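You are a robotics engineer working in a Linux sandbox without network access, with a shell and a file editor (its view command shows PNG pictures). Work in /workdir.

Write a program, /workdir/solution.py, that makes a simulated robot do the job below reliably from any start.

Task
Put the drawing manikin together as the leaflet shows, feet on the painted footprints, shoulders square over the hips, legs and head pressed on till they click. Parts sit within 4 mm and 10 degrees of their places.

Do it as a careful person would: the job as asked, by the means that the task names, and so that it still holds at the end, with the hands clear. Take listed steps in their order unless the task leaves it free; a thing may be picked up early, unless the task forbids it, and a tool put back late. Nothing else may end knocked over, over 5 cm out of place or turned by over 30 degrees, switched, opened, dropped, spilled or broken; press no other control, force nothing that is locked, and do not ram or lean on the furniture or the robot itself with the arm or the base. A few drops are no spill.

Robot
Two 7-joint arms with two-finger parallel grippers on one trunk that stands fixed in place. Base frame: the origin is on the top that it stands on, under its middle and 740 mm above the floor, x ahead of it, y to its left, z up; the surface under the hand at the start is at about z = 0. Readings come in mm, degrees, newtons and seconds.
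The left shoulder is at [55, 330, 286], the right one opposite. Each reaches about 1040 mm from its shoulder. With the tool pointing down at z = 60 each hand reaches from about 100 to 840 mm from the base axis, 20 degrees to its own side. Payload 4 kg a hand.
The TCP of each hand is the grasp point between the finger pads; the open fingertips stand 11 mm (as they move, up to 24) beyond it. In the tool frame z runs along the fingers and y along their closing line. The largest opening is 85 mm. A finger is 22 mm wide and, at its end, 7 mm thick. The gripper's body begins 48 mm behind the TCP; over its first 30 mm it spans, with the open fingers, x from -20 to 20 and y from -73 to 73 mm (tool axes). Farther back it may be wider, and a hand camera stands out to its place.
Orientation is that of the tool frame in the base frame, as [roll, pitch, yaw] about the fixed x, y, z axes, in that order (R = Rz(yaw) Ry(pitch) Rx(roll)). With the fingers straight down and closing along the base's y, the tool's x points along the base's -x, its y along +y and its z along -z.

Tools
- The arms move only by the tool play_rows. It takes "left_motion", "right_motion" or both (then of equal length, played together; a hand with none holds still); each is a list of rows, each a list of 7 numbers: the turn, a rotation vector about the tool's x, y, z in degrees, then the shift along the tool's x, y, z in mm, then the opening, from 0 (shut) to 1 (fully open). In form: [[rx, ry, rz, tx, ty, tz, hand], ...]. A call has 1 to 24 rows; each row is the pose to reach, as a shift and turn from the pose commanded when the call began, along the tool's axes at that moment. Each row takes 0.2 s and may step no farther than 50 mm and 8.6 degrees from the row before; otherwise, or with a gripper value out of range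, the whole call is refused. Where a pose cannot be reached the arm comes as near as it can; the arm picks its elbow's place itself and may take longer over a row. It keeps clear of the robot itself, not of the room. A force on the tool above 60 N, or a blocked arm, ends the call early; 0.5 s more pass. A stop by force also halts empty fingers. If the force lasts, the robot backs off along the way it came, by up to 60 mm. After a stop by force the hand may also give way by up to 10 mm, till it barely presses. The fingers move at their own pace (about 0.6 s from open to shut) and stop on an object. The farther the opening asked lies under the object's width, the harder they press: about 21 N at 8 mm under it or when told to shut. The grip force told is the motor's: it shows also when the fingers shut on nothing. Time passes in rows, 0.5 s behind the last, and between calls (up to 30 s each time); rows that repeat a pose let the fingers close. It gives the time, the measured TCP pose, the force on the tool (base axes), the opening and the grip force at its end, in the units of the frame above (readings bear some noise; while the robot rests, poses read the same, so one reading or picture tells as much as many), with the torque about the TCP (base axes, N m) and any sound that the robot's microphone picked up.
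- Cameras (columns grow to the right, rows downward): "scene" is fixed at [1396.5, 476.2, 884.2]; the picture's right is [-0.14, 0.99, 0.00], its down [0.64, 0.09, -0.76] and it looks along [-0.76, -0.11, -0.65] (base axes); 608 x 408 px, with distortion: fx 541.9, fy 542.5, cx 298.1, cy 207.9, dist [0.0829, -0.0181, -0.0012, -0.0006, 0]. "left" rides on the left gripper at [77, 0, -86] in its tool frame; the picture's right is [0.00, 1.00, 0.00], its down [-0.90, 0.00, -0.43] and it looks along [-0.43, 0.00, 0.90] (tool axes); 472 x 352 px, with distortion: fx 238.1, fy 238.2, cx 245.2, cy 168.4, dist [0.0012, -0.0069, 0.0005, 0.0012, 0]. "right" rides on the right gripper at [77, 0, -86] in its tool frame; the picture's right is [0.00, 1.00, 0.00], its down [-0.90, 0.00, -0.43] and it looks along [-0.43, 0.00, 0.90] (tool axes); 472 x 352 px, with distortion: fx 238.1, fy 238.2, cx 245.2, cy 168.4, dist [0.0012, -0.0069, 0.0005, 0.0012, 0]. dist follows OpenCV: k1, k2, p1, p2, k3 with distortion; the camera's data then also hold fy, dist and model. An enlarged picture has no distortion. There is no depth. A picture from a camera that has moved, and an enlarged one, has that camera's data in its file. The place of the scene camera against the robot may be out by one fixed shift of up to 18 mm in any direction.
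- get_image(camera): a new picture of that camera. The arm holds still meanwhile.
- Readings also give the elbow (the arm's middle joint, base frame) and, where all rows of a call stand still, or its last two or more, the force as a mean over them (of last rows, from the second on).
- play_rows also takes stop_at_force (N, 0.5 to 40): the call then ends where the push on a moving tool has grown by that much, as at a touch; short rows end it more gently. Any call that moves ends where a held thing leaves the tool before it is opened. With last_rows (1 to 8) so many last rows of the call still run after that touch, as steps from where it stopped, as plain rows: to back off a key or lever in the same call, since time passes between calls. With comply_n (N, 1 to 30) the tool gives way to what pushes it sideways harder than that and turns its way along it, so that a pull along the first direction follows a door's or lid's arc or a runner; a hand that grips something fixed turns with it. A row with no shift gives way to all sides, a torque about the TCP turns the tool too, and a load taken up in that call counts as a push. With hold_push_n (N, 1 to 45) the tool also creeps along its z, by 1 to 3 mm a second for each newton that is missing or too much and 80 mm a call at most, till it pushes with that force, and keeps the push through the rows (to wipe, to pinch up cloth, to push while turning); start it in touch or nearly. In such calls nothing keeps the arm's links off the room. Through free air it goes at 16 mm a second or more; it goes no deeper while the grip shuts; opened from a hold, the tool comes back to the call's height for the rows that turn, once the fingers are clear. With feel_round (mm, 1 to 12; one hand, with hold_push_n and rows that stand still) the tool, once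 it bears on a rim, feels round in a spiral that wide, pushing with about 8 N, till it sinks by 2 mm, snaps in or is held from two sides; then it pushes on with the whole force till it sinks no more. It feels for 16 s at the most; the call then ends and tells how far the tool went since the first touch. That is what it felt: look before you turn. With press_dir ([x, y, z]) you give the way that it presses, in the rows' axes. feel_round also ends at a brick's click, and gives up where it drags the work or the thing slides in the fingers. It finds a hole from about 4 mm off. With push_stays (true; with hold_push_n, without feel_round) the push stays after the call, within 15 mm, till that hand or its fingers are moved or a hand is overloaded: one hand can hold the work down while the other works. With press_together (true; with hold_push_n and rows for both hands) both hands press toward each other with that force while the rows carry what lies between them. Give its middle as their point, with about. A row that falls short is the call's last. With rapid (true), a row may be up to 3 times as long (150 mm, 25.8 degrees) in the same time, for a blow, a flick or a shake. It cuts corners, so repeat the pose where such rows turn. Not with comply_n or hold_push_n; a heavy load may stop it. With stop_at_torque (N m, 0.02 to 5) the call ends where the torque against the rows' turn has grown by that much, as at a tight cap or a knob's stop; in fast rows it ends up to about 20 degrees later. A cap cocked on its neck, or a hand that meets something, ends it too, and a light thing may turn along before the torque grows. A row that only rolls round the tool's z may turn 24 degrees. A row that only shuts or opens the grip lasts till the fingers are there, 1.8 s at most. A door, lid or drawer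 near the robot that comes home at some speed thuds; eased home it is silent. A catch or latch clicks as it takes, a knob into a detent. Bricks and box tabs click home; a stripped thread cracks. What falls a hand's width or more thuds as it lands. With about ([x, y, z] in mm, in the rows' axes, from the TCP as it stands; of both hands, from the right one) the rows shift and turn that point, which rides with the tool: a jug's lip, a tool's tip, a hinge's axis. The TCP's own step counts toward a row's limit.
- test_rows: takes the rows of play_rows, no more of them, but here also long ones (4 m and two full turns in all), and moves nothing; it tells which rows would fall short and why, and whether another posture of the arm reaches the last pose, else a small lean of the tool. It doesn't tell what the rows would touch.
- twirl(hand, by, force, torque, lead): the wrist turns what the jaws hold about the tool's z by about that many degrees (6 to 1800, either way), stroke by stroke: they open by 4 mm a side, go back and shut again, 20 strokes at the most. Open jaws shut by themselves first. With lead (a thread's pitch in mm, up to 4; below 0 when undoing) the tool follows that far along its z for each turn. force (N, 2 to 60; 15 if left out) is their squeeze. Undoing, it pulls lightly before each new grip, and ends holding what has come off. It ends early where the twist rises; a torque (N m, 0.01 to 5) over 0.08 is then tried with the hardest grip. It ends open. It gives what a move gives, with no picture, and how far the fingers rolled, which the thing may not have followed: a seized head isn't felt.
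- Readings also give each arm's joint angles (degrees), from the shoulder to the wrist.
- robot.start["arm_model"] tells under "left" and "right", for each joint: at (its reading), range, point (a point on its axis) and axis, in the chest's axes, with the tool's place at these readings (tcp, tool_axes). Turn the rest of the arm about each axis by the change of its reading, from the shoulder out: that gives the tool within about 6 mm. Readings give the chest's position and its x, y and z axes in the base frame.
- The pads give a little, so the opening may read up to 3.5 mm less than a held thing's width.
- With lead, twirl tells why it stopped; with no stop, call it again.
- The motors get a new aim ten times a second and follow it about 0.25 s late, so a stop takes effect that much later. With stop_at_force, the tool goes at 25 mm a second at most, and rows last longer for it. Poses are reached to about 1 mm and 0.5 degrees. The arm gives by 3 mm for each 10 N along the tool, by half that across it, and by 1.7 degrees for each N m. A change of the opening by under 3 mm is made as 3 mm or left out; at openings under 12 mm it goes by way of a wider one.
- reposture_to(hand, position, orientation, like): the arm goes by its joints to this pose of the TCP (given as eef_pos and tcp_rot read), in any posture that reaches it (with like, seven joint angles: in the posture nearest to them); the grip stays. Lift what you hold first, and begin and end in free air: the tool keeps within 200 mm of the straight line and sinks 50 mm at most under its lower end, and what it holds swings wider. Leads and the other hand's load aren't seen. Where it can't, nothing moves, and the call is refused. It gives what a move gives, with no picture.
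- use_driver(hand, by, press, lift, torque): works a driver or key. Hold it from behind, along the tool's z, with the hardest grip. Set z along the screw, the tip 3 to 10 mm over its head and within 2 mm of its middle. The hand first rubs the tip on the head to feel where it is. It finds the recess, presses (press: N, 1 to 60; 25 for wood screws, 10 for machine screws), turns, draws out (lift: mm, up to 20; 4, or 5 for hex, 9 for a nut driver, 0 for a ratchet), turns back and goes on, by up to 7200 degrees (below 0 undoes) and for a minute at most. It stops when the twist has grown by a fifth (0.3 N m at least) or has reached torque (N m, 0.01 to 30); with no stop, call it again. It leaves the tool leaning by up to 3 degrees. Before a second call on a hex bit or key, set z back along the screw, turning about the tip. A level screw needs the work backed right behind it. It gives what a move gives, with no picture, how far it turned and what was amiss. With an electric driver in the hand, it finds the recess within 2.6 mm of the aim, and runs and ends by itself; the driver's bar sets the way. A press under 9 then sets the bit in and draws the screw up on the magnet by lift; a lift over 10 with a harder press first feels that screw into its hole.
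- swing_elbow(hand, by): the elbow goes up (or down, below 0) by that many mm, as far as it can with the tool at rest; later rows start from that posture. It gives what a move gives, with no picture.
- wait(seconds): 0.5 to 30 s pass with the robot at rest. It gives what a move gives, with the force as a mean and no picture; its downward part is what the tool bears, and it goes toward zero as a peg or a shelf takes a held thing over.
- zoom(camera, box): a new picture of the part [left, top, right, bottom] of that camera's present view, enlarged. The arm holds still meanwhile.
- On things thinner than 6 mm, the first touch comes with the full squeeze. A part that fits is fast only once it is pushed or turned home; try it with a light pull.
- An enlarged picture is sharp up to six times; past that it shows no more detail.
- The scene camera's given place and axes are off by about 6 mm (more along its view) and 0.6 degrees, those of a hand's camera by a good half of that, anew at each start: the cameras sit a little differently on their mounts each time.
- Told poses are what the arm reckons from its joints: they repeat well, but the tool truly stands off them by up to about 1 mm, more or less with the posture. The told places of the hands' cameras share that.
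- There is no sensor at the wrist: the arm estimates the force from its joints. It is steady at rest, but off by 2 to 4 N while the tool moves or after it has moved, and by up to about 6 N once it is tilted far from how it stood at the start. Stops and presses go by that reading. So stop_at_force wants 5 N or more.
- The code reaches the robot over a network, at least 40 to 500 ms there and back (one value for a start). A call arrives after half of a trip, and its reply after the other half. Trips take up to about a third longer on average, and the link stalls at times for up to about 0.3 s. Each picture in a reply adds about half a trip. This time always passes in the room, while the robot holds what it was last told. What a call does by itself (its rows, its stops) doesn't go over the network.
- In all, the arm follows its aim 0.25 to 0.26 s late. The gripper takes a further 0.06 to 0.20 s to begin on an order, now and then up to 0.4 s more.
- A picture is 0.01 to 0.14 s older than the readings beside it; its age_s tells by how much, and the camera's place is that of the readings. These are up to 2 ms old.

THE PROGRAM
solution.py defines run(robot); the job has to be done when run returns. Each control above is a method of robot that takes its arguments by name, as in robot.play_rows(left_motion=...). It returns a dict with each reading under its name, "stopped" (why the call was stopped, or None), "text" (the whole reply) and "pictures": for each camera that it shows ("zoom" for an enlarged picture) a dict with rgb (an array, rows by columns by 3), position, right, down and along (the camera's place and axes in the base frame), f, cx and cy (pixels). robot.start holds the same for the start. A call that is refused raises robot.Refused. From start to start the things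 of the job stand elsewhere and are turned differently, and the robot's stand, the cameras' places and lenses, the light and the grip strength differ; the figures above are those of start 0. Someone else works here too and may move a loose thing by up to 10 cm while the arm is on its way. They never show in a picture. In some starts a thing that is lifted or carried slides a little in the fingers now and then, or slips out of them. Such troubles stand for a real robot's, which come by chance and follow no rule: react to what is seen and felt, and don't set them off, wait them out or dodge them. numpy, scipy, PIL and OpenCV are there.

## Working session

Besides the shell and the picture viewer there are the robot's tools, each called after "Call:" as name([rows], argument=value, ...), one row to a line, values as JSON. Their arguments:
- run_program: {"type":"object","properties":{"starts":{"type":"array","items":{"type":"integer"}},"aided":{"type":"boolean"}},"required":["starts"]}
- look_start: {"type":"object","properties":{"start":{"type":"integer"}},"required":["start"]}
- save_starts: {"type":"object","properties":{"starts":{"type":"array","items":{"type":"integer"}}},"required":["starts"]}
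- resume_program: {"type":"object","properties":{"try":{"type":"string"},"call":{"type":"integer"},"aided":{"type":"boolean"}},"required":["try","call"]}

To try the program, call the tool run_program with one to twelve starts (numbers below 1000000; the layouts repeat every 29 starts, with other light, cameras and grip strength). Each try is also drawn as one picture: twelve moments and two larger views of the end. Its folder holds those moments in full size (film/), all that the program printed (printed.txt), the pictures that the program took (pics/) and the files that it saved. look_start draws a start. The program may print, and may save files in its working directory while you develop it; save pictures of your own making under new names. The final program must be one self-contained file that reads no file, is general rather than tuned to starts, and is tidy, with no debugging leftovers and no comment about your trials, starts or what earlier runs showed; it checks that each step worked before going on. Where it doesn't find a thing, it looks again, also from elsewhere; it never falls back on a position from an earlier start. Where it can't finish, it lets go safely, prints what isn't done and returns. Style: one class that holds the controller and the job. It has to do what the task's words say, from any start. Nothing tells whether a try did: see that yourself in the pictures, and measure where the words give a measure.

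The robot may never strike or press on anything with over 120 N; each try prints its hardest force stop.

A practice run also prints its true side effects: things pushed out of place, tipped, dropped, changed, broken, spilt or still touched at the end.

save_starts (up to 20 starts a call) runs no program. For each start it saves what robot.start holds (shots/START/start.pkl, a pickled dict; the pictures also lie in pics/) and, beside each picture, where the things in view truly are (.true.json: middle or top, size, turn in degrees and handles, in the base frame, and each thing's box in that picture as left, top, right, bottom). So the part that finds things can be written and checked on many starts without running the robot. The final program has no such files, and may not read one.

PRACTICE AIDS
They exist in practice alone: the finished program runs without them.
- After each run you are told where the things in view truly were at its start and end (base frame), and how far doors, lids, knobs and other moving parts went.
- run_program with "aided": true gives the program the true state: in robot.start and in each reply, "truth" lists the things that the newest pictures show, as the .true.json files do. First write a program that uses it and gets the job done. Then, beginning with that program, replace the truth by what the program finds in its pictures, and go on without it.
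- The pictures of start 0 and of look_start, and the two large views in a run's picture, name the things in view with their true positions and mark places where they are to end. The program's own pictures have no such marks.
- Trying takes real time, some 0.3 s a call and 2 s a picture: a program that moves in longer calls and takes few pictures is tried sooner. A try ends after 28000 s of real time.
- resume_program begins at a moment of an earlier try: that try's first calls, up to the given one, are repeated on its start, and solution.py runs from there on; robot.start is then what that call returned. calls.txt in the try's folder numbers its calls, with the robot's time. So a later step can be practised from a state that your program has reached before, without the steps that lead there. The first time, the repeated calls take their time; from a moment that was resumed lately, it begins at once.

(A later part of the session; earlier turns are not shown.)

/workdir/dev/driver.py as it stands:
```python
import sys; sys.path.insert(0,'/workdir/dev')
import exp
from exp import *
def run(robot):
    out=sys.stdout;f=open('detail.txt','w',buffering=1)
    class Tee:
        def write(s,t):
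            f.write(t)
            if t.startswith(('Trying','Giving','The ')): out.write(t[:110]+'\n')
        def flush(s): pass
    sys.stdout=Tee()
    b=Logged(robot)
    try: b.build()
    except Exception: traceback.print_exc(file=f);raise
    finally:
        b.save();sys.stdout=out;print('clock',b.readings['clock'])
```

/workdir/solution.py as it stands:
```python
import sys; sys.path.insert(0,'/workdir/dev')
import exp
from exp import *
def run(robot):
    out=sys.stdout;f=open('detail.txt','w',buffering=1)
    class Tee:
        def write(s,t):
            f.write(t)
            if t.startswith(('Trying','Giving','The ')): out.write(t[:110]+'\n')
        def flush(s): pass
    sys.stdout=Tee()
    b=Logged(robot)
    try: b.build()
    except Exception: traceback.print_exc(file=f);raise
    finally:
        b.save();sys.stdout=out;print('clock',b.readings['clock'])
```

```bash
cd /workdir; cat dev/blind.py dev/fake.py dev/state.py dev/show.py; cat /tmp/d2.py; ls runs
```

```text
"""planner regression: the job on the fake robot, without vision"""
from fake import *
class Blind(Logged):
    quiet=True
    def look(s,*a,**k): return None
    def calibrate(s,h): pass
    def find_workplace(s):
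        F=s.robot;s.place_board(F.board);s.overviews=[0];s.near,s.far=HANDS if F.board[1,3]>0 else HANDS[::-1]
        s.loose=[changed(t,merit=2) for t in F.things if t.kind not in('board','plinth')]
        assert s.face(s.far,apply(s.board,(np.sign(apply(inverse(s.board),s.arms[s.far].shoulder)[0])*170,0,10)),400)
    def scan(s,hand,target=None):
        if target is None and s.figure[1:]+s.failed_aims: s.loose=[changed(t,merit=2) for t in s.robot.things if t.kind not in('board','plinth') and not(t.kind in PARTS and s.robot.seat_of(t))]
    def search(s,kinds):
        if getattr(s,'tour',0):
            end=np.sign(apply(inverse(s.board),s.arms[s.near].shoulder)[0]);print('TOUR',[int(s.face(s.near,p,400)) for p in apply(s.board,STATIONS*(end,1,1))]);s.tour=0
        s.scan(s.near)
    def measure(s,*a,**k): return np.eye(4),1.
    def locate_board(s,h): return True
    def step(s):
        if len(s.failed_aims)>=int(os.environ.get('NF',3)): raise KeyError
        super().step()
    def has_dropped_on(s,k): return False
    def choose_grip(s,thing,goals):
        g=ManikinBuilder.choose_grip(s,thing,goals)
        if g is None or (g.cost>90 and not s.__dict__.get('dup')==(thing.kind,len(s.figure))): s.dup=(thing.kind,len(s.figure));print('grip',thing.kind,g and (round(g.cost),round(float(tilt(thing.place@g.tool)))),end='; ')
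        return g
    def plan_travel(s,*a):
        t0=time.time();w=super().plan_travel(*a);dt=time.time()-t0
        if w is None or dt>8: print('plan',sys._getframe(2).f_code.co_name,s.missing()[:1],w and len(w[1]),round(dt),end='; ')
        return w
if __name__=='__main__':
    opt=dict(a.split('=') for a in sys.argv[2:])
    for k in eval(sys.argv[1]):
        print('--',k,end=' ');F=Fake(k,opt.get('slip','').split(','),[a for a in opt.get('lying','').split(',') if a],int(opt.get('seed',0)))
        b=Blind(F);b.tour=int(opt.get('tour',0));t0=time.time()
        try: b.build()
        except KeyError: pickle.dump((F,{a:c for a,c in vars(b).items()}),open(f'/tmp/stuck{k}.pkl','wb'));print('STUCK',b.missing()[0],end=' ')
        print('END',F.r['clock'],'cpu',round(time.time()-t0),'rep',F.repost,'seated',sum(bool(F.seat_of(t)) for t in F.things if t.kind in PARTS),flush=True)

def stuck(k):
    F,d=pickle.load(open(f'/tmp/stuck{k}.pkl','rb'));b=Blind(F);vars(b).update(d);b.robot=F;b.failed_aims=[]
    for t in b.figure[1:]: t.seat=min(PARTS[t.kind].seats,key=lambda s:np.abs(s-t.seat).sum())
    return b,F
"""stand-in for the robot: kinematics, ray-cast pictures, crude grasping, seating, slips"""
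import pickle,json,os
from exp import *
COL={'light':(200,155,104),'dark':(112,85,66),'steel':(150,152,158),'black':(35,35,38),'white':(235,235,235),'hole':(25,18,12),'grey':(128,128,128)}
def load_truth(k):
    T={}
    for c in['scene','left','right']:
        for t in json.load(open(f'/workdir/shots/{k}/pics/000_{c}.true.json'))['things']: T[(t['name'],tuple(t['centre']))]=t
    return list(T.values())
def render(items,C,f,c,size):
    W,H=size;v=SimpleNamespace(camera=C,f=f,centre=np.array(c),size=np.array(size))
    u=np.stack(np.meshgrid((np.arange(W)-c[0])/f,(np.arange(H)-c[1])/f),-1);rays=(u@C[:3,:2].T+C[:3,2]).astype(np.float32)
    depth=np.where(rays[...,2]<-.01,-C[2,3]/np.minimum(rays[...,2],-.01),1e5);im=np.empty((H,W,3),np.float32);im[:]=(178,160,134);L=unit((.3,.4,1))
    for body,place in items:
        back=inverse(place);eye=apply(back,C[:3,3])
        for pc in body.pieces:
            m=paint(v,apply(place,pc.points),blank(v))>0
            if not m.any(): continue
            pl=pc.planes[pc.planes[:,:3]@eye+pc.planes[:,3]>0]
            if not len(pl): continue
            n=(pl[:,:3]@place[:3,:3].T).astype(np.float32);t=(-(pl[:,:3]@eye+pl[:,3])).astype(np.float32)/np.minimum(rays[m]@n.T,-1e-3)
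            k=t.argmax(1);d=np.minimum(t[np.arange(len(k)),k],np.linalg.norm(pc.points-eye,axis=1).max());ok=d<depth[m];idx=tuple(a[ok] for a in np.nonzero(m))
            depth[idx]=d[ok];im[idx]=np.array(COL[pc.tone])*(.62+.38*np.clip(n[k[ok]]@L,-.3,1))[:,None]
        for mk in body.marks:
            if mk.tone=='crease': continue
            P=apply(place,mk.points+mk.lift*(abs(mk.lift[2])>1)*.0);nz=place[:3,:3]@unit(mk.lift)
            if (C[:3,3]-P[0])@nz<=0: continue
            m=paint(v,P,blank(v))>0;t=((P[0]+place[:3,:3]@mk.lift-C[:3,3])@nz)/np.minimum(rays[m]@nz,-1e-3)
            ok=np.abs(t-depth[m])<1.;im[tuple(a[ok] for a in np.nonzero(m))]=COL[mk.tone]
    return np.clip(cv2.GaussianBlur(im,(0,0),.5)+np.random.default_rng(0).normal(0,1.5,im.shape),0,255).astype(np.uint8)
class Fake:
    class Refused(Exception): pass
    def __init__(s,k,slip=(),lying=(),seed=0):
        s.rng=np.random.default_rng(seed);s.slip=list(slip)
        s.start=pickle.load(open(f'/workdir/shots/{k}/start.pkl','rb'));T=s.start['truth']=load_truth(k)
        s.r={k:v for k,v in s.start.items() if k not in('pictures','truth','arm_model')}
        chest=pose(s.start['chest position'],np.array(s.start['chest axes']).T);s.arms={h:read_arm(s.start['arm_model'][h],chest,s.r[h+'_joint angles']) for h in HANDS}
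        b=[t for t in T if kind_of(t)=='board'][0];s.board=pose([*b['centre'][:2],0])@turn('z',b['yaw'])
        s.things=[SimpleNamespace(kind=kind_of(t),place=s.guess(t)) for t in T if kind_of(t) not in('board','plinth','arm')]
        s.plinth=s.board@PLINTH_ON_BOARD
        s.things+=[SimpleNamespace(kind=a,place=b) for a,b in[('rack',s.board@RACK_ON_BOARD),('plinth',s.plinth),('board',s.board)]+[('arm',s.board@x) for x in RACK_SLOTS]]
        for kind in PARTS:
            while sum(t.kind==kind for t in s.things)<ORDER.count(kind): s.things.append(SimpleNamespace(kind=kind,place=s.board@shift(-150,-90,10)));print('ADDED',kind)
        for kind in lying: s.scatter([t for t in s.things if t.kind==kind][0],apply(s.board,(0,0,0)),250)
        s.held=None;s.r['clock']=0.;s.repost=0;s.text=''
        for h in HANDS: s.put(h,np.array(s.r[h+'_joint angles'],float),0)
    def ground(s,p): return 10.*(np.abs(apply(inverse(s.board),p)[...,:2])<(380,150)).all(-1)
    def guess(s,t):
        k=kind_of(t)
        if k not in PARTS or t['tilt']<8 or t['tilt']>170: return true_pose(t)
        b=SHAPES[k];mid=(b.points.min(0)+b.points.max(0))/2;ext=np.diff(t['foot_top_z'])[0]
        R=min(rest_poses(k),key=lambda R:abs(np.degrees(np.arccos(R[2,2].clip(-1,1)))-t['tilt'])+abs(np.ptp(apply(R,b.points)[:,2])-ext))
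        R=turn('z',t['yaw'])@pose(axes=R[:3,:3])@pose(-mid);return settled(b,pose(t['centre'])@R,s.ground)
    def scatter(s,t,near,r):
        b=SHAPES[t.kind];rests=[R for R in rest_poses(t.kind) if abs(R[2,2])<.9]
        for _ in range(500):
            P=settled(b,pose(near*(1,1,0)+[*s.rng.uniform(-r,r,2),10])@turn('z',s.rng.uniform(0,15))@rests[s.rng.integers(len(rests))],s.ground)
            sp=body_spheres(b,P);y=apply(inverse(s.board),sp[:,:3])[:,1]
            if y.max()<150 and y.min()>-220 and gaps(sp[None,:,:3],sp[:,3],[x for o in s.things if o is not t and o.kind not in('board','leaflet') for x in body_blocks(SHAPES[o.kind],o.place)]).min()>3: break
        t.place=P;print('FAKE scatter',t.kind,(inverse(s.board)@P)[:3,3],'up',P[2,:3])
    def T(s,h): return forward(s.arms[h],np.array([s.r[h+'_joint angles']],float))[2][0]
    def put(s,h,q,dt):
        s.r[h+'_joint angles']=q;T=s.T(h);s.r[h+'_eef_pos']=T[:3,3];s.r[h+'_tcp_rot']=Rotation.from_matrix(T[:3,:3]).as_euler('xyz',degrees=True)
        if s.held and s.held[0]==h: s.held[1].place=T@s.held[2]
        s.r['clock']=round(s.r['clock']+dt,1);s.r['text']=s.text;s.text='';return dict(s.r)
    def seat_of(s,t,tol=2.5):
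        for seat in PARTS[t.kind].seats:
            for same in symmetries(t.kind):
                d=inverse(s.plinth@seat)@t.place@same
                if np.hypot(*d[:2,3])<tol and d[2,2]>.99 and -12<d[2,3]<PARTS[t.kind].entry and (PARTS[t.kind].spins>2 or abs(heading(d))<12): return s.plinth@seat@turn('z',heading(d))@inverse(same),d
    def bump(s,h,q):
        sp=hand_spheres(s.r[h+'_grip_width']);P=apply(forward(s.arms[h],q)[2][0],sp[:,:3])
        for t in s.things:
            if not(s.held and s.held[1] is t) and t.kind not in('leaflet',) and s.r[h+'_grip_width']>1:
                g=gaps(P[None],sp[:,3],body_blocks(SHAPES[t.kind],t.place),5).min()
                if g<-1.5: print('FAKE BUMP',t.kind,round(g,1))
    def play_rows(s,**k):
        h='left' if 'left_motion' in k else 'right';q=np.array(s.r[h+'_joint angles'],float)[None];T=forward(s.arms[h],q)[2][0];rows=k[h+'_motion'];prev=np.eye(4)
        assert 1<=len(rows)<=24
        for r in rows:
            D=pose(r[3:6],Rotation.from_rotvec(r[:3],degrees=True).as_matrix());d,a=apart(D,prev);assert d<=50 and a<=8.6,(d,a);prev=D
            q=approach(s.arms[h],q,T@D)[0]
        w=rows[-1][6]*85
        if s.held and s.held[0]==h:
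            t=s.held[1]
            if w>s.r[h+'_grip_width']+1: s.put(h,q[0],0);s.release();s.r[h+'_grip_width']=w
            elif t.kind in s.slip and len(rows)>2 and apart(T,T@prev)[0]>60: s.slip.remove(t.kind);s.put(h,q[0],0);s.held=None;s.scatter(t,t.place[:3,3],100);s.r[h+'_grip_width']=0
            elif 'hold_push_n' in k and PARTS[t.kind].clicks and s.seat_of(t): s.text='heard: snap'
        else:
            if w==0 and s.r[h+'_grip_width']>1:
                for t in s.things:
                    if t.kind not in PARTS: continue
                    H=inverse(T)@t.place;P=apply(H,surface(t.kind));tip=fingertip(25);P=P[(np.abs(P[:,0])<11)&(P[:,2]<tip)&(P[:,2]>tip-38)&(np.abs(P[:,1])<s.r[h+'_grip_width']/2)]
                    if len(P): w=np.ptp(P[:,1])-.7;s.held=(h,t,shift(y=-(P[:,1].max()+P[:,1].min())/2)@H);break
            s.r[h+'_grip_width']=w
        s.bump(h,q);return s.put(h,q[0],.2*len(rows)+.8)
    def release(s):
        t=s.held[1];s.held=None;f=s.seat_of(t)
        if f: t.place=f[0];print('FAKE seated',t.kind,f[1][:3,3],round(heading(f[1]),1))
        else: t.place=settled(SHAPES[t.kind],t.place,s.ground);print('FAKE set down',t.kind,(inverse(s.board)@t.place)[:3,3],t.place[2,:3])
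    def reposture_to(s,hand,like,**k):
        s.repost+=1;return s.put(hand,np.array(like),1+np.abs(np.array(like)-s.r[hand+'_joint angles']).max()/17)
    def zoom(s,camera,box):
        p=s.start['pictures'][camera];size=(472,351) if camera!='scene' else (608,408);z=min(size[0]/(box[2]-box[0]),size[1]/(box[3]-box[1]),20);c=np.array([box[0]+box[2],box[1]+box[3]])/2
        C=s.T(camera)@CAMERA_MOUNT if camera!='scene' else squared(pose(p['position'],np.c_[p['right'],p['down'],p['along']]))
        pic=dict(f=p['f']*z,cx=size[0]/2+(p['cx']-c[0])*z,cy=size[1]/2+(p['cy']-c[1])*z,position=C[:3,3],right=C[:3,0],down=C[:3,1],along=C[:3,2])
        items=[(SHAPES[t.kind],t.place) for t in s.things]+[(f(s.r[h+'_grip_width']),s.T(h)) for h in HANDS for f in(finger_pads,finger_links)]
        pic['rgb']=render(items,C,pic['f'],(pic['cx'],pic['cy']),size);s.r['clock']=round(s.r['clock']+.3,1)
        return {'pictures':{'zoom':pic}}
_S={}
def surface(kind):
    if kind not in _S:
        rng=np.random.default_rng(0);out=[]
        for p in SHAPES[kind].pieces:
            F=p.points[ConvexHull(p.points).simplices];w=rng.dirichlet((1,1,1),(len(F),12));out.append((w@F).reshape(-1,3))
        _S[kind]=np.vstack(out)
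    return _S[kind]
if __name__=='__main__':
    opt=dict(a.split('=') for a in sys.argv[2:]);F=Fake(int(sys.argv[1]),opt.get('slip','').split(','),[a for a in opt.get('lying','').split(',') if a],int(opt.get('seed',0)))
    os.chdir('/tmp');b=Logged(F);t0=time.time()
    try: b.build()
    finally: b.save()
    print('FAKE END clock',F.r['clock'],'cpu',round(time.time()-t0),'seated',sum(bool(F.seat_of(t)) for t in F.things if t.kind in PARTS))
"""rebuild a builder from a log entry"""
from fake import *
def rebuild(run,i,start=None,joints=None):
    L=pickle.load(open(f'/workdir/runs/{run}/log.pkl','rb'));p=L[i];k=int(run.split('start')[1])
    F=Fake(start if start is not None else (k if os.path.exists(f'/workdir/shots/{k}') else k%29));b=Logged(F)
    for h in HANDS:
        q=np.array((joints or {}).get(h,p.get('joints',{}).get(h,F.r[h+'_joint angles'])),float)
        if not(joints and h in joints): q=approach(b.arms[h],q[None],p['tool'][h],8)[0][0]
        F.r[h+'_grip_width']=p['width'][h];b.opening[h]=p['width'][h];b.readings.update(F.put(h,q,0))
    b.board=p['board'];b.near,b.far=HANDS if b.board[1,3]>0 else HANDS[::-1]
    b.loose=[SimpleNamespace(kind=a,place=P) for a,P,w in p['things'] if w=='loose']
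    b.figure=[SimpleNamespace(kind=a,place=P,seat=np.eye(4)) for a,P,w in p['things'] if w=='figure']
    for t in b.figure[1:]: t.seat=min(PARTS[t.kind].seats,key=lambda s:apart(b.figure[0].place@s,t.place)[0])
    return b,F,L
import sys,pickle,numpy as np,cv2
def sheet(ims,cols,path='/tmp/a.png',scale=1):
    h=max(i.shape[0] for i in ims);w=max(i.shape[1] for i in ims);rows=(len(ims)+cols-1)//cols
    W=np.zeros((h*rows,w*cols,3),np.uint8)
    for k,i in enumerate(ims): W[(k//cols)*h:(k//cols)*h+i.shape[0],(k%cols)*w:(k%cols)*w+i.shape[1]]=i
    if scale!=1: W=cv2.resize(W,None,fx=scale,fy=scale,interpolation=cv2.INTER_AREA if scale<1 else cv2.INTER_CUBIC)
    cv2.imwrite(path,W[...,::-1])
if __name__=='__main__':
    L=pickle.load(open(sys.argv[1],'rb'));idx=eval(sys.argv[2]) if len(sys.argv)>2 and sys.argv[2]!='-' else range(len(L))
    ims=[]
    for i in idx:
        im=L[i]['rgb'].copy();cv2.putText(im,f"{i} {L[i].get('tag','')}",(3,14),0,.5,(255,0,255),1);ims.append(im)
    sheet(ims,int(sys.argv[3]) if len(sys.argv)>3 else 3,scale=float(sys.argv[4]) if len(sys.argv)>4 else 1)
import sys;sys.path.insert(0,'/workdir/dev')
from fake import *
from show import sheet
def draw(view,items,gamma=.7,tag=''):
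    im=(255*(view.image/255)**gamma).astype(np.uint8)
    for body,place in items:
        l=outline(view,body,place);m,t=find_edges(view,l,1.2);ok=(t>.15)&(np.abs(m)<np.hypot(.45,.9/l.scale))
        for u,o in zip(l.pixels,ok): cv2.circle(im,tuple(np.round(u*8).astype(int)),10,(0,255,0) if o else (255,0,0),-1,cv2.LINE_8,3)
    cv2.putText(im,str(tag),(3,14),0,.5,(255,0,255),1);return im
def lview(p,skip):
    v=read_view(p,squared(p['tool'][p['hand']]@p['mount']));v.hiders=[(f(p['width'][h]),p['tool'][h],1.5) for h in HANDS for f in(finger_pads,finger_links)]
    v.hiders+=[(SHAPES[k],P,1.5) for i,(k,P,w) in enumerate(p['things']) if i not in skip];return v
if __name__=='__main__':
  ims=[]
  for name in sys.argv[2:]:
    L=pickle.load(open(name,'rb'))
    for n,p in enumerate(L):
        f=[i for i,t in enumerate(p['things']) if t[2]=='figure']
        if p['tag'] in('inspect','insert') and p['things'][f[-1]][0] in sys.argv[1].split(',') and len(ims)<12:
            k,P,_=p['things'][f[-1]];v=lview(p,[f[-1]]);b=joined([SimpleNamespace(kind=k,place=P)]);m,s=best_fit([v],b,P,(1.5,1.5,2,2,2,5),4)
            ims.append(draw(v,[(b,m)],tag=f'{n} {k} {s:.2f}'))
  sheet(ims,3)
003_start6
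004_start6
006_start6
007_start6
008_start6
009_start18
011_start0
011_start18
012_start0
012_start18
012_start22
012_start5
013_start100
013_start103
013_start107
013_start110
013_start19
013_start76
013_start88
013_start89
013_start95
013_start97
013_start98
013_start99
014_start121
014_start123
014_start134
```

```bash
cd /workdir/dev; export OMP_NUM_THREADS=1; (timeout 560 python3 fake.py 8 > /tmp/f8.txt 2>&1 &  timeout 560 python3 fake.py 13 > /tmp/f13.txt 2>&1; wait); for k in 8 13; do grep -E "FAKE|Trying|Giving|The |Error|Traceback" /tmp/f$k.txt | cut -c1-150; done
```

```text
FAKE seated leg [-0.1 -0.2 -1.3] 0.2
FAKE seated leg [-0.2  0.1 -1.4] 0.9
FAKE seated hips [ 0.2 -0.2 -1.1] -0.6
Trying again: the ball is not where it was.
FAKE seated ball [ 0.2 -0.1 -0.8] 153.6
FAKE seated chest [-0.1  0.1 -1. ] -0.8
FAKE seated arm [-0.1 -0.5 -1.2] -1.1
FAKE seated arm [ 0.4 -0.2 -1.1] -0.9
FAKE seated neck [-0.1  0.   3. ] -106.3
FAKE seated head [ 0.1 -0.  -0.8] -128.3
The manikin is put together.
FAKE END clock 373.5 cpu 140 seated 9
FAKE seated leg [-0.2  0.3 -1.4] 1.0
FAKE set down leg [140.5 -32.2  18.4] [-1.  0.  0.]
FAKE seated leg [-0.5  0.4 -0.6] -0.2
FAKE seated hips [ 0.  -0.2 -1.3] 0.2
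FAKE seated ball [ 0.  -0.1 -1. ] 45.1
FAKE seated chest [ 0.2 -0.1 -1. ] -0.0
FAKE seated arm [ 0.6 -0.  -1.4] 0.0
FAKE seated arm [ 0.  -0.1 -1. ] -0.4
FAKE seated neck [ 0.1 -0.1 -1. ] 10.7
FAKE seated head [ 0.1 -0.1 -0.9] -59.7
The manikin is put together.
FAKE END clock 396.4 cpu 131 seated 9
```

```bash
cd /workdir; cp dev/driver.py solution.py
```

```text
(no output)
```

Call:
run_program(starts=[145,153,155,158,161,165])

```text
start 145: the program ran to its end; ended at 40 s after 16 calls; force stops 0; side effects: none; picture: runs/016_start145/film.png
truly, at the start (base frame, mm): manikin hips middle [221.0, 255.0, 41.0], turned -79.0 degrees; waist ball middle [529.0, 277.0, 20.0], turned -59.0 degrees; manikin chest middle [315.0, 286.0, 47.0], turned 38.0 degrees; manikin arm middle [549.0, 539.0, 81.0], turned -135.0 degrees; manikin arm middle [592.0, 583.0, 81.0], turned 45.0 degrees; manikin neck middle [485.0, 489.0, 16.0], turned 166.0 degrees; manikin leg middle [278.0, 351.0, 80.0], turned -88.0 degrees; manikin leg middle [274.0, 184.0, 80.0], turned 55.0 degrees; manikin head middle [774.0, 497.0, 28.0], turned 158.0 degrees; leaflet middle [272.0, 595.0, 133.0], turned 41.0 degrees; weighted plinth middle [429.0, 349.0, 26.0], turned 45.0 degrees; manikin work board middle [450.0, 327.0, 68.0], turned 45.0 degrees
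truly, at the end (base frame, mm): manikin hips middle [221.0, 255.0, 41.0], turned -79.0 degrees; waist ball middle [529.0, 277.0, 20.0], turned -59.0 degrees; manikin chest middle [315.0, 286.0, 47.0], turned 38.0 degrees; manikin arm middle [549.0, 539.0, 81.0], turned -135.0 degrees; manikin arm middle [592.0, 583.0, 81.0], turned 45.0 degrees; manikin neck middle [485.0, 489.0, 16.0], turned 166.0 degrees; manikin leg middle [278.0, 351.0, 80.0], turned -88.0 degrees; manikin leg middle [274.0, 184.0, 80.0], turned 55.0 degrees; manikin head middle [774.0, 497.0, 28.0], turned 158.0 degrees; leaflet middle [272.0, 595.0, 133.0], turned 41.0 degrees
Giving up: the arm finds no way to the board. Not done: leg put on, leg put on, hips put on, ball put on, ches
clock 40.3

start 153: the program ran to its end; ended at 540 s after 303 calls; force stops 0; side effects: none; picture: runs/016_start153/film.png
truly, at the start (base frame, mm): manikin hips middle [586.0, -662.0, 41.0], turned 22.0 degrees; waist ball middle [641.0, -287.0, 13.0], turned -89.0 degrees; manikin chest middle [317.0, -86.0, 47.0], turned 83.0 degrees; manikin arm middle [239.0, -229.0, 81.0], turned -45.0 degrees; manikin arm middle [195.0, -185.0, 81.0], turned 135.0 degrees; manikin neck middle [492.0, -103.0, 7.0], turned -56.0 degrees; manikin leg middle [574.0, -318.0, 80.0], turned 130.0 degrees; manikin leg middle [477.0, -439.0, 80.0], turned 150.0 degrees; manikin head middle [328.0, -286.0, 28.0], turned 23.0 degrees; leaflet middle [246.0, -576.0, 133.0], turned 138.0 degrees; weighted plinth middle [429.0, -348.0, 26.0], turned 135.0 degrees; manikin work board middle [451.0, -327.0, 68.0], turned 135.0 degrees
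truly, at the end (base frame, mm): manikin hips middle [429.0, -348.0, 189.0], turned 135.0 degrees; waist ball middle [429.0, -348.0, 198.0], turned -81.0 degrees; manikin chest middle [429.0, -348.0, 244.0], turned -45.0 degrees; manikin arm middle [451.0, -370.0, 204.0], turned -45.0 degrees; manikin arm middle [408.0, -326.0, 204.0], turned 135.0 degrees; manikin neck middle [429.0, -348.0, 264.0], turned 57.0 degrees; manikin leg middle [427.0, -332.0, 100.0], turned 135.0 degrees; manikin leg middle [446.0, -352.0, 100.0], turned 135.0 degrees; manikin head middle [429.0, -349.0, 288.0], turned 0.0 degrees; weighted plinth middle [430.0, -349.0, 26.0], turned 135.0 degrees; manikin work board middle [451.0, -327.0, 68.0], turned 135.0 degrees
Trying again: the seat of the ball is not where it was.
The neck doesn't show clearly on its seat, but it went on and lies nowhere else.
The manikin is put together.
clock 540.2

start 155: the program ran to its end; ended at 787 s after 378 calls; force stops 0; side effects: none; picture: runs/016_start155/film.png
truly, at the start (base frame, mm): manikin hips middle [755.0, -462.0, 41.0], turned -169.0 degrees; waist ball middle [560.0, -480.0, 20.0], turned -110.0 degrees; manikin chest middle [507.0, -114.0, 17.0], turned -16.0 degrees; manikin arm middle [239.0, -229.0, 81.0], turned -45.0 degrees; manikin arm middle [195.0, -185.0, 81.0], turned 135.0 degrees; manikin neck middle [270.0, -299.0, 16.0], turned 159.0 degrees; manikin leg middle [807.0, -639.0, 10.0], turned 133.0 degrees; manikin leg middle [758.0, -671.0, 10.0], turned -50.0 degrees; manikin head middle [339.0, 13.0, 18.0], turned -44.0 degrees; leaflet middle [312.0, -610.0, 133.0], turned 142.0 degrees; weighted plinth middle [429.0, -348.0, 26.0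], turned 135.0 degrees; manikin work board middle [451.0, -327.0, 68.0], turned 135.0 degrees
truly, at the end (base frame, mm): manikin hips middle [429.0, -349.0, 189.0], turned -45.0 degrees; waist ball middle [429.0, -349.0, 198.0], turned -152.0 degrees; manikin chest middle [430.0, -349.0, 244.0], turned -47.0 degrees; manikin arm middle [450.0, -371.0, 204.0], turned -47.0 degrees; manikin arm middle [409.0, -326.0, 204.0], turned 133.0 degrees; manikin neck middle [430.0, -349.0, 264.0], turned 145.0 degrees; manikin leg middle [426.0, -332.0, 100.0], turned 134.0 degrees; manikin leg middle [446.0, -351.0, 100.0], turned 135.0 degrees; manikin head middle [429.0, -349.0, 288.0], turned -84.0 degrees; manikin work board middle [451.0, -327.0, 68.0], turned 135.0 degrees; weighted plinth middle [429.0, -348.0, 26.0], turned 135.0 degrees
Trying again: the leg is not where it was.
Trying again: the seat of the leg is not where it was.
Trying again: the seat of the leg is not where it was.
Trying again: the leg can't be brought to its place.
Trying again: the seat of the chest is not where it was.
Trying again: the seat of the chest is not where it was.
Trying again: the seat of the chest is not where it was.
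The manikin is put together.
clock 786.7

start 158: the program ran to its end; ended at 776 s after 360 calls; force stops 0; side effects: none; picture: runs/016_start158/film.png
truly, at the start (base frame, mm): manikin hips middle [733.0, -610.0, 35.0], turned -147.0 degrees; waist ball middle [478.0, -522.0, 20.0], turned 140.0 degrees; manikin chest middle [515.0, -440.0, 47.0], turned 42.0 degrees; manikin arm middle [239.0, -229.0, 81.0], turned -45.0 degrees; manikin arm middle [195.0, -185.0, 81.0], turned 135.0 degrees; manikin neck middle [593.0, -314.0, 16.0], turned -170.0 degrees; manikin leg middle [552.0, -508.0, 80.0], turned -95.0 degrees; manikin leg middle [828.0, -596.0, 10.0], turned -44.0 degrees; manikin head middle [532.0, -247.0, 28.0], turned 88.0 degrees; weighted plinth middle [429.0, -349.0, 26.0], turned 135.0 degrees; manikin work board middle [450.0, -327.0, 68.0], turned 135.0 degrees; leaflet middle [336.0, -592.0, 133.0], turned 134.0 degrees
truly, at the end (base frame, mm): manikin hips middle [430.0, -349.0, 189.0], turned 135.0 degrees; waist ball middle [430.0, -349.0, 198.0], turned -175.0 degrees; manikin chest middle [430.0, -349.0, 244.0], turned 134.0 degrees; manikin arm middle [451.0, -371.0, 204.0], turned -46.0 degrees; manikin arm middle [408.0, -326.0, 204.0], turned 134.0 degrees; manikin neck middle [430.0, -349.0, 264.0], turned 176.0 degrees; manikin leg middle [446.0, -352.0, 100.0], turned 135.0 degrees; manikin leg middle [426.0, -332.0, 100.0], turned 136.0 degrees; manikin head middle [430.0, -349.0, 288.0], turned 20.0 degrees; weighted plinth middle [429.0, -349.0, 26.0], turned 135.0 degrees; leaflet middle [336.0, -592.0, 133.0], turned 134.0 degrees; manikin work board middle [450.0, -327.0, 68.0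], turned 135.0 degrees
Trying again: the fingers missed the leg.
Trying again: there is no place to set the leg down.
Trying again: the leg has left the fingers.
Trying again: the arm finds no way there.
Trying again: the arm finds no way there.
Trying again: the arm finds no way there.
Trying again: the arm finds no way there.
The manikin is put together.
clock 775.8

start 161: the program ran to its end; ended at 471 s after 254 calls; force stops 0; side effects: none; picture: runs/016_start161/film.png
truly, at the start (base frame, mm): manikin hips middle [467.0, -505.0, 41.0], turned 110.0 degrees; waist ball middle [654.0, -247.0, 10.0], turned -10.0 degrees; manikin chest middle [465.0, -218.0, 47.0], turned -75.0 degrees; manikin arm middle [239.0, -229.0, 81.0], turned -45.0 degrees; manikin arm middle [195.0, -185.0, 81.0], turned 135.0 degrees; manikin neck middle [351.0, -233.0, 16.0], turned 97.0 degrees; manikin leg middle [749.0, -294.0, 20.0], turned -44.0 degrees; manikin leg middle [574.0, -312.0, 80.0], turned 45.0 degrees; manikin head middle [198.0, -120.0, 28.0], turned 57.0 degrees; weighted plinth middle [429.0, -348.0, 26.0], turned 135.0 degrees; manikin work board middle [451.0, -327.0, 68.0], turned 135.0 degrees; leaflet middle [289.0, -606.0, 133.0], turned 131.0 degrees
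truly, at the end (base frame, mm): manikin hips middle [430.0, -349.0, 189.0], turned 135.0 degrees; waist ball middle [430.0, -349.0, 198.0], turned -60.0 degrees; manikin chest middle [430.0, -349.0, 244.0], turned -44.0 degrees; manikin arm middle [452.0, -370.0, 204.0], turned -44.0 degrees; manikin arm middle [408.0, -327.0, 204.0], turned 136.0 degrees; manikin neck middle [430.0, -349.0, 264.0], turned 143.0 degrees; manikin leg middle [447.0, -352.0, 100.0], turned 131.0 degrees; manikin leg middle [426.0, -332.0, 100.0], turned 135.0 degrees; manikin head middle [430.0, -349.0, 288.0], turned 63.0 degrees; manikin work board middle [451.0, -327.0, 68.0], turned 135.0 degrees; weighted plinth middle [430.0, -349.0, 26.0], turned 135.0 degrees
The manikin is put together.
clock 470.4

start 165: the program ran to its end; ended at 681 s after 305 calls; force stops 0; side effects: pressed on leaflet shelf with the arm or base; picture: runs/016_start165/film.png
truly, at the start (base frame, mm): manikin hips middle [746.0, -378.0, 35.0], turned -72.0 degrees; waist ball middle [584.0, -336.0, 20.0], turned -70.0 degrees; manikin chest middle [288.0, -312.0, 47.0], turned 64.0 degrees; manikin arm middle [239.0, -229.0, 81.0], turned -45.0 degrees; manikin arm middle [195.0, -185.0, 81.0], turned 135.0 degrees; manikin neck middle [163.0, -144.0, 16.0], turned -179.0 degrees; manikin leg middle [762.0, -537.0, 80.0], turned -127.0 degrees; manikin leg middle [711.0, -486.0, 80.0], turned -173.0 degrees; manikin head middle [331.0, -170.0, 28.0], turned 46.0 degrees; leaflet middle [310.0, -580.0, 133.0], turned 139.0 degrees; weighted plinth middle [429.0, -348.0, 26.0], turned 135.0 degrees; manikin work board middle [451.0, -327.0, 68.0], turned 135.0 degrees
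truly, at the end (base frame, mm): manikin hips middle [429.0, -348.0, 189.0], turned 135.0 degrees; waist ball middle [429.0, -348.0, 198.0], turned -33.0 degrees; manikin chest middle [429.0, -348.0, 245.0], turned -44.0 degrees; manikin arm middle [451.0, -370.0, 205.0], turned -44.0 degrees; manikin arm middle [407.0, -327.0, 205.0], turned 136.0 degrees; manikin neck middle [163.0, -144.0, 16.0], turned -179.0 degrees; manikin leg middle [426.0, -332.0, 100.0], turned 134.0 degrees; manikin leg middle [446.0, -351.0, 100.0], turned 135.0 degrees; manikin head middle [331.0, -170.0, 28.0], turned 46.0 degrees; weighted plinth middle [429.0, -348.0, 26.0], turned 135.0 degrees; leaflet middle [310.0, -580.0, 133.0], turned 139.0 degrees; manikin work board middle [451.0, -327.0, 68.0], turned 135.0 degrees
Trying again: the arm finds no way there.
Trying again: the arm finds no way there.
Trying again: the seat of the chest is not where it was.
Trying again: the arm finds no way there.
Trying again: the seat of the chest is not where it was.
Trying again: the arm finds no way there.
Trying again: the arm finds no way there.
Trying again: the arm finds no way there.
Trying again: the arm finds no way there.
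Trying again: the arm finds no way there.
Trying again: the arm finds no way there.
Trying again: the arm finds no way there.
Trying again: the arm finds no way there.
Trying again: the arm finds no way there.
Trying again: the arm finds no way there.
Trying again: the arm finds no way there.
Trying again: the arm finds no way there.
Trying again: the arm finds no way there.
Trying again: the arm finds no way there.
Trying again: the arm finds no way there.
Trying again: the arm finds no way there.
Trying again: the arm finds no way there.
Trying again: the arm finds no way there.
Trying again: the arm finds no way there.
Trying again: the arm finds no way there.
Trying again: the arm finds no way there.
Giving up: too many attempts have failed. Not done: neck put on, head put on.
clock 680.9
```

```bash
cd /workdir; cut -c1-200 runs/016_start145/detail.txt; grep -n -E "Trying|stopp|blocked|force" runs/016_start165/detail.txt | grep -v stop_at_force | cut -c1-260 | head -40
```

```text
  13.0 play r 6  [266.9 200.7 302.1] q [ 68  37  -1  54   0  88 111] F [-1.3 -0.1  4. ] w 85.1 0.1 
       fit locate_board 5 ['board', 'plinth', 'rack', 'arm', 'arm'] [ 3.  -2.  -0.1] [-0.   0.  -0.1] 0.81
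       identify 7 [-70. 141.  20.] [] -> ('leg', array([-99.5, 133.5,  78. ]), [-0.0, 0.0, 1.0], 1.69) 6.1
       identify 8 [-115.   64.   20.] [] -> ('chest', array([-125.8,   66.2,   37.1]), [-0.0, 0.0, 1.0], 1.86) 5.9
       identify 9 [-214.  111.   20.] [] -> ('hips', array([-213.8,  111.2,   26.5]), [0.0, 0.0, 1.0], 1.8) 6.4
       identify 10 [-221.   18.   20.] [] -> ('leg', array([-228.5,   31.4,   78.4]), [0.0, -0.0, 1.0], 1.5) 4.2
       identify 11 [ 20. -92.  20.] [] -> ('ball', array([ 20.2, -91.3,  19.9]), [0.0, 0.0, 1.0], 1.84) 2.9
       identify 12 [136.  90.  20.] [] -> ('neck', array([139.4,  90.3,  16. ]), [-0.0, -0.0, 1.0], 1.87) 2.3
  40.3 play r 13  [ 400.7 -280.4  329.3] q [32  5 27 98 -2 78 85] F [-0.9  0.   1.4] w 85.1 0.0 
Giving up: the arm finds no way to the board. Not done: leg put on, leg put on, hips put on, ball put on, chest put on, arm put on, arm put on, neck put on, head put on.
160:Trying again: the arm finds no way there.
180:Trying again: the arm finds no way there.
199:Trying again: the seat of the chest is not where it was.
201: 463.5 repo r 0  [ 447.7 -350.2  306.9] q [103 -19  83 108  32  65 -51] F [ 0.3  0.5 -0.1] w 56.5 30.0 ['the right forearm leant on something, up to 97 N', 'hardest press of base, trunk or arm so far: 96 N', 'stops so far: 1', 'stopped (right hand): the ar
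202: 464.5 repo r 0  [ 446.8 -348.2  306.7] q [103 -19  83 108  32  65 -51] F [-0.4  1.4 -0.3] w 56.5 30.6 ['the right forearm leant on something, up to 68 N', 'hardest press of base, trunk or arm so far: 96 N', 'stops so far: 2', 'stopped (right hand): the ar
203: 468.3 repo r 0  [ 449.2 -352.9  308.2] q [104 -19  84 108  34  66 -56] F [ 0.2  2.  -1.2] w 56.5 31.2 ['the right forearm leant on something, up to 113 N', 'hardest press of base, trunk or arm so far: 108 N', 'stops so far: 3', 'stopped (right hand): the 
204: 469.1 repo r 0  [ 449.6 -353.8  308.2] q [104 -19  83 108  34  66 -56] F [ 0.4  1.7 -0.9] w 56.5 31.1 ['the right forearm leant on something, up to 71 N', 'hardest press of base, trunk or arm so far: 108 N', 'stops so far: 4', 'stopped (right hand): the a
205: 472.8 repo r 0  [ 449.5 -356.   308.9] q [104 -19  83 108  34  66 -58] F [-1.4  1.6 -0.9] w 56.5 31.2 ['the right forearm leant on something, up to 117 N', 'hardest press of base, trunk or arm so far: 112 N', 'stops so far: 5', 'stopped (right hand): the 
207: 478.3 repo r 0  [ 450.2 -354.8  310.6] q [104 -19  83 108  34  67 -56] F [-0.9 -0.3 -1.9] w 56.5 30.9 ['the right forearm leant on something, up to 175 N', 'hardest press of base, trunk or arm so far: 170 N', 'stops so far: 6', 'stopped (right hand): the 
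209: 483.4 repo r 0  [ 454.1 -355.6  310. ] q [105 -19  85 107  33  66 -57] F [-2.8 -0.6 -2.1] w 56.5 30.5 ['the right forearm leant on something, up to 176 N', 'hardest press of base, trunk or arm so far: 172 N', 'stops so far: 7', 'stopped (right hand): the 
211: 489.6 repo r 0  [ 452.2 -354.5  306. ] q [105 -19  86 107  32  65 -57] F [-0.1 -0.7 -1.3] w 56.5 30.6 ['the right forearm leant on something, up to 214 N', 'hardest press of base, trunk or arm so far: 209 N', 'stops so far: 8', 'stopped (right hand): the 
213:Trying again: the arm finds no way there.
214: 493.9 play r 4  [ 447.5 -343.2  308.6] q [105 -20  82 108  34  66 -56] F [-2.1  7.2 -0.2] w 56.5 30.5 ['the right forearm leant on something, up to 263 N', 'hardest press of base, trunk or arm so far: 261 N', 'stops so far: 9', 'stopped in row 2 (right ha
215: 494.8 play r 1  [ 447.4 -345.3  306.2] q [105 -20  83 109  34  66 -56] F [-0.5  2.  -1.2] w 56.5 30.7 ['the right forearm leant on something, up to 63 N', 'hardest press of base, trunk or arm so far: 261 N', 'stops so far: 10', 'stopped in row 1 (right ha
216: 497.3 play r 3  [ 447.9 -345.9  316.9] q [104 -19  81 107  33  68 -56] F [-1.4  1.4 -1. ] w 56.5 30.7 ['the right forearm leant on something, up to 16 N', 'hardest press of base, trunk or arm so far: 261 N', 'stops so far: 11', 'stopped in row 2 (right ha
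217: 498.8 play r 1  [ 448.7 -347.2  310.7] q [105 -19  82 108  34  66 -57] F [-0.4 -0.6 -0.8] w 56.5 30.7 ['the right forearm leant on something, up to 64 N', 'hardest press of base, trunk or arm so far: 261 N', 'stops so far: 12', 'stopped in row 1 (right ha
229:Trying again: the seat of the chest is not where it was.
261:Trying again: the arm finds no way there.
315:Trying again: the arm finds no way there.
317:Trying again: the arm finds no way there.
319:Trying again: the arm finds no way there.
321:Trying again: the arm finds no way there.
323:Trying again: the arm finds no way there.
325:Trying again: the arm finds no way there.
327:Trying again: the arm finds no way there.
329:Trying again: the arm finds no way there.
331:Trying again: the arm finds no way there.
333:Trying again: the arm finds no way there.
335:Trying again: the arm finds no way there.
337:Trying again: the arm finds no way there.
339:Trying again: the arm finds no way there.
341:Trying again: the arm finds no way there.
343:Trying again: the arm finds no way there.
345:Trying again: the arm finds no way there.
347:Trying again: the arm finds no way there.
349:Trying again: the arm finds no way there.
351:Trying again: the arm finds no way there.
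353:Trying again: the arm finds no way there.
```

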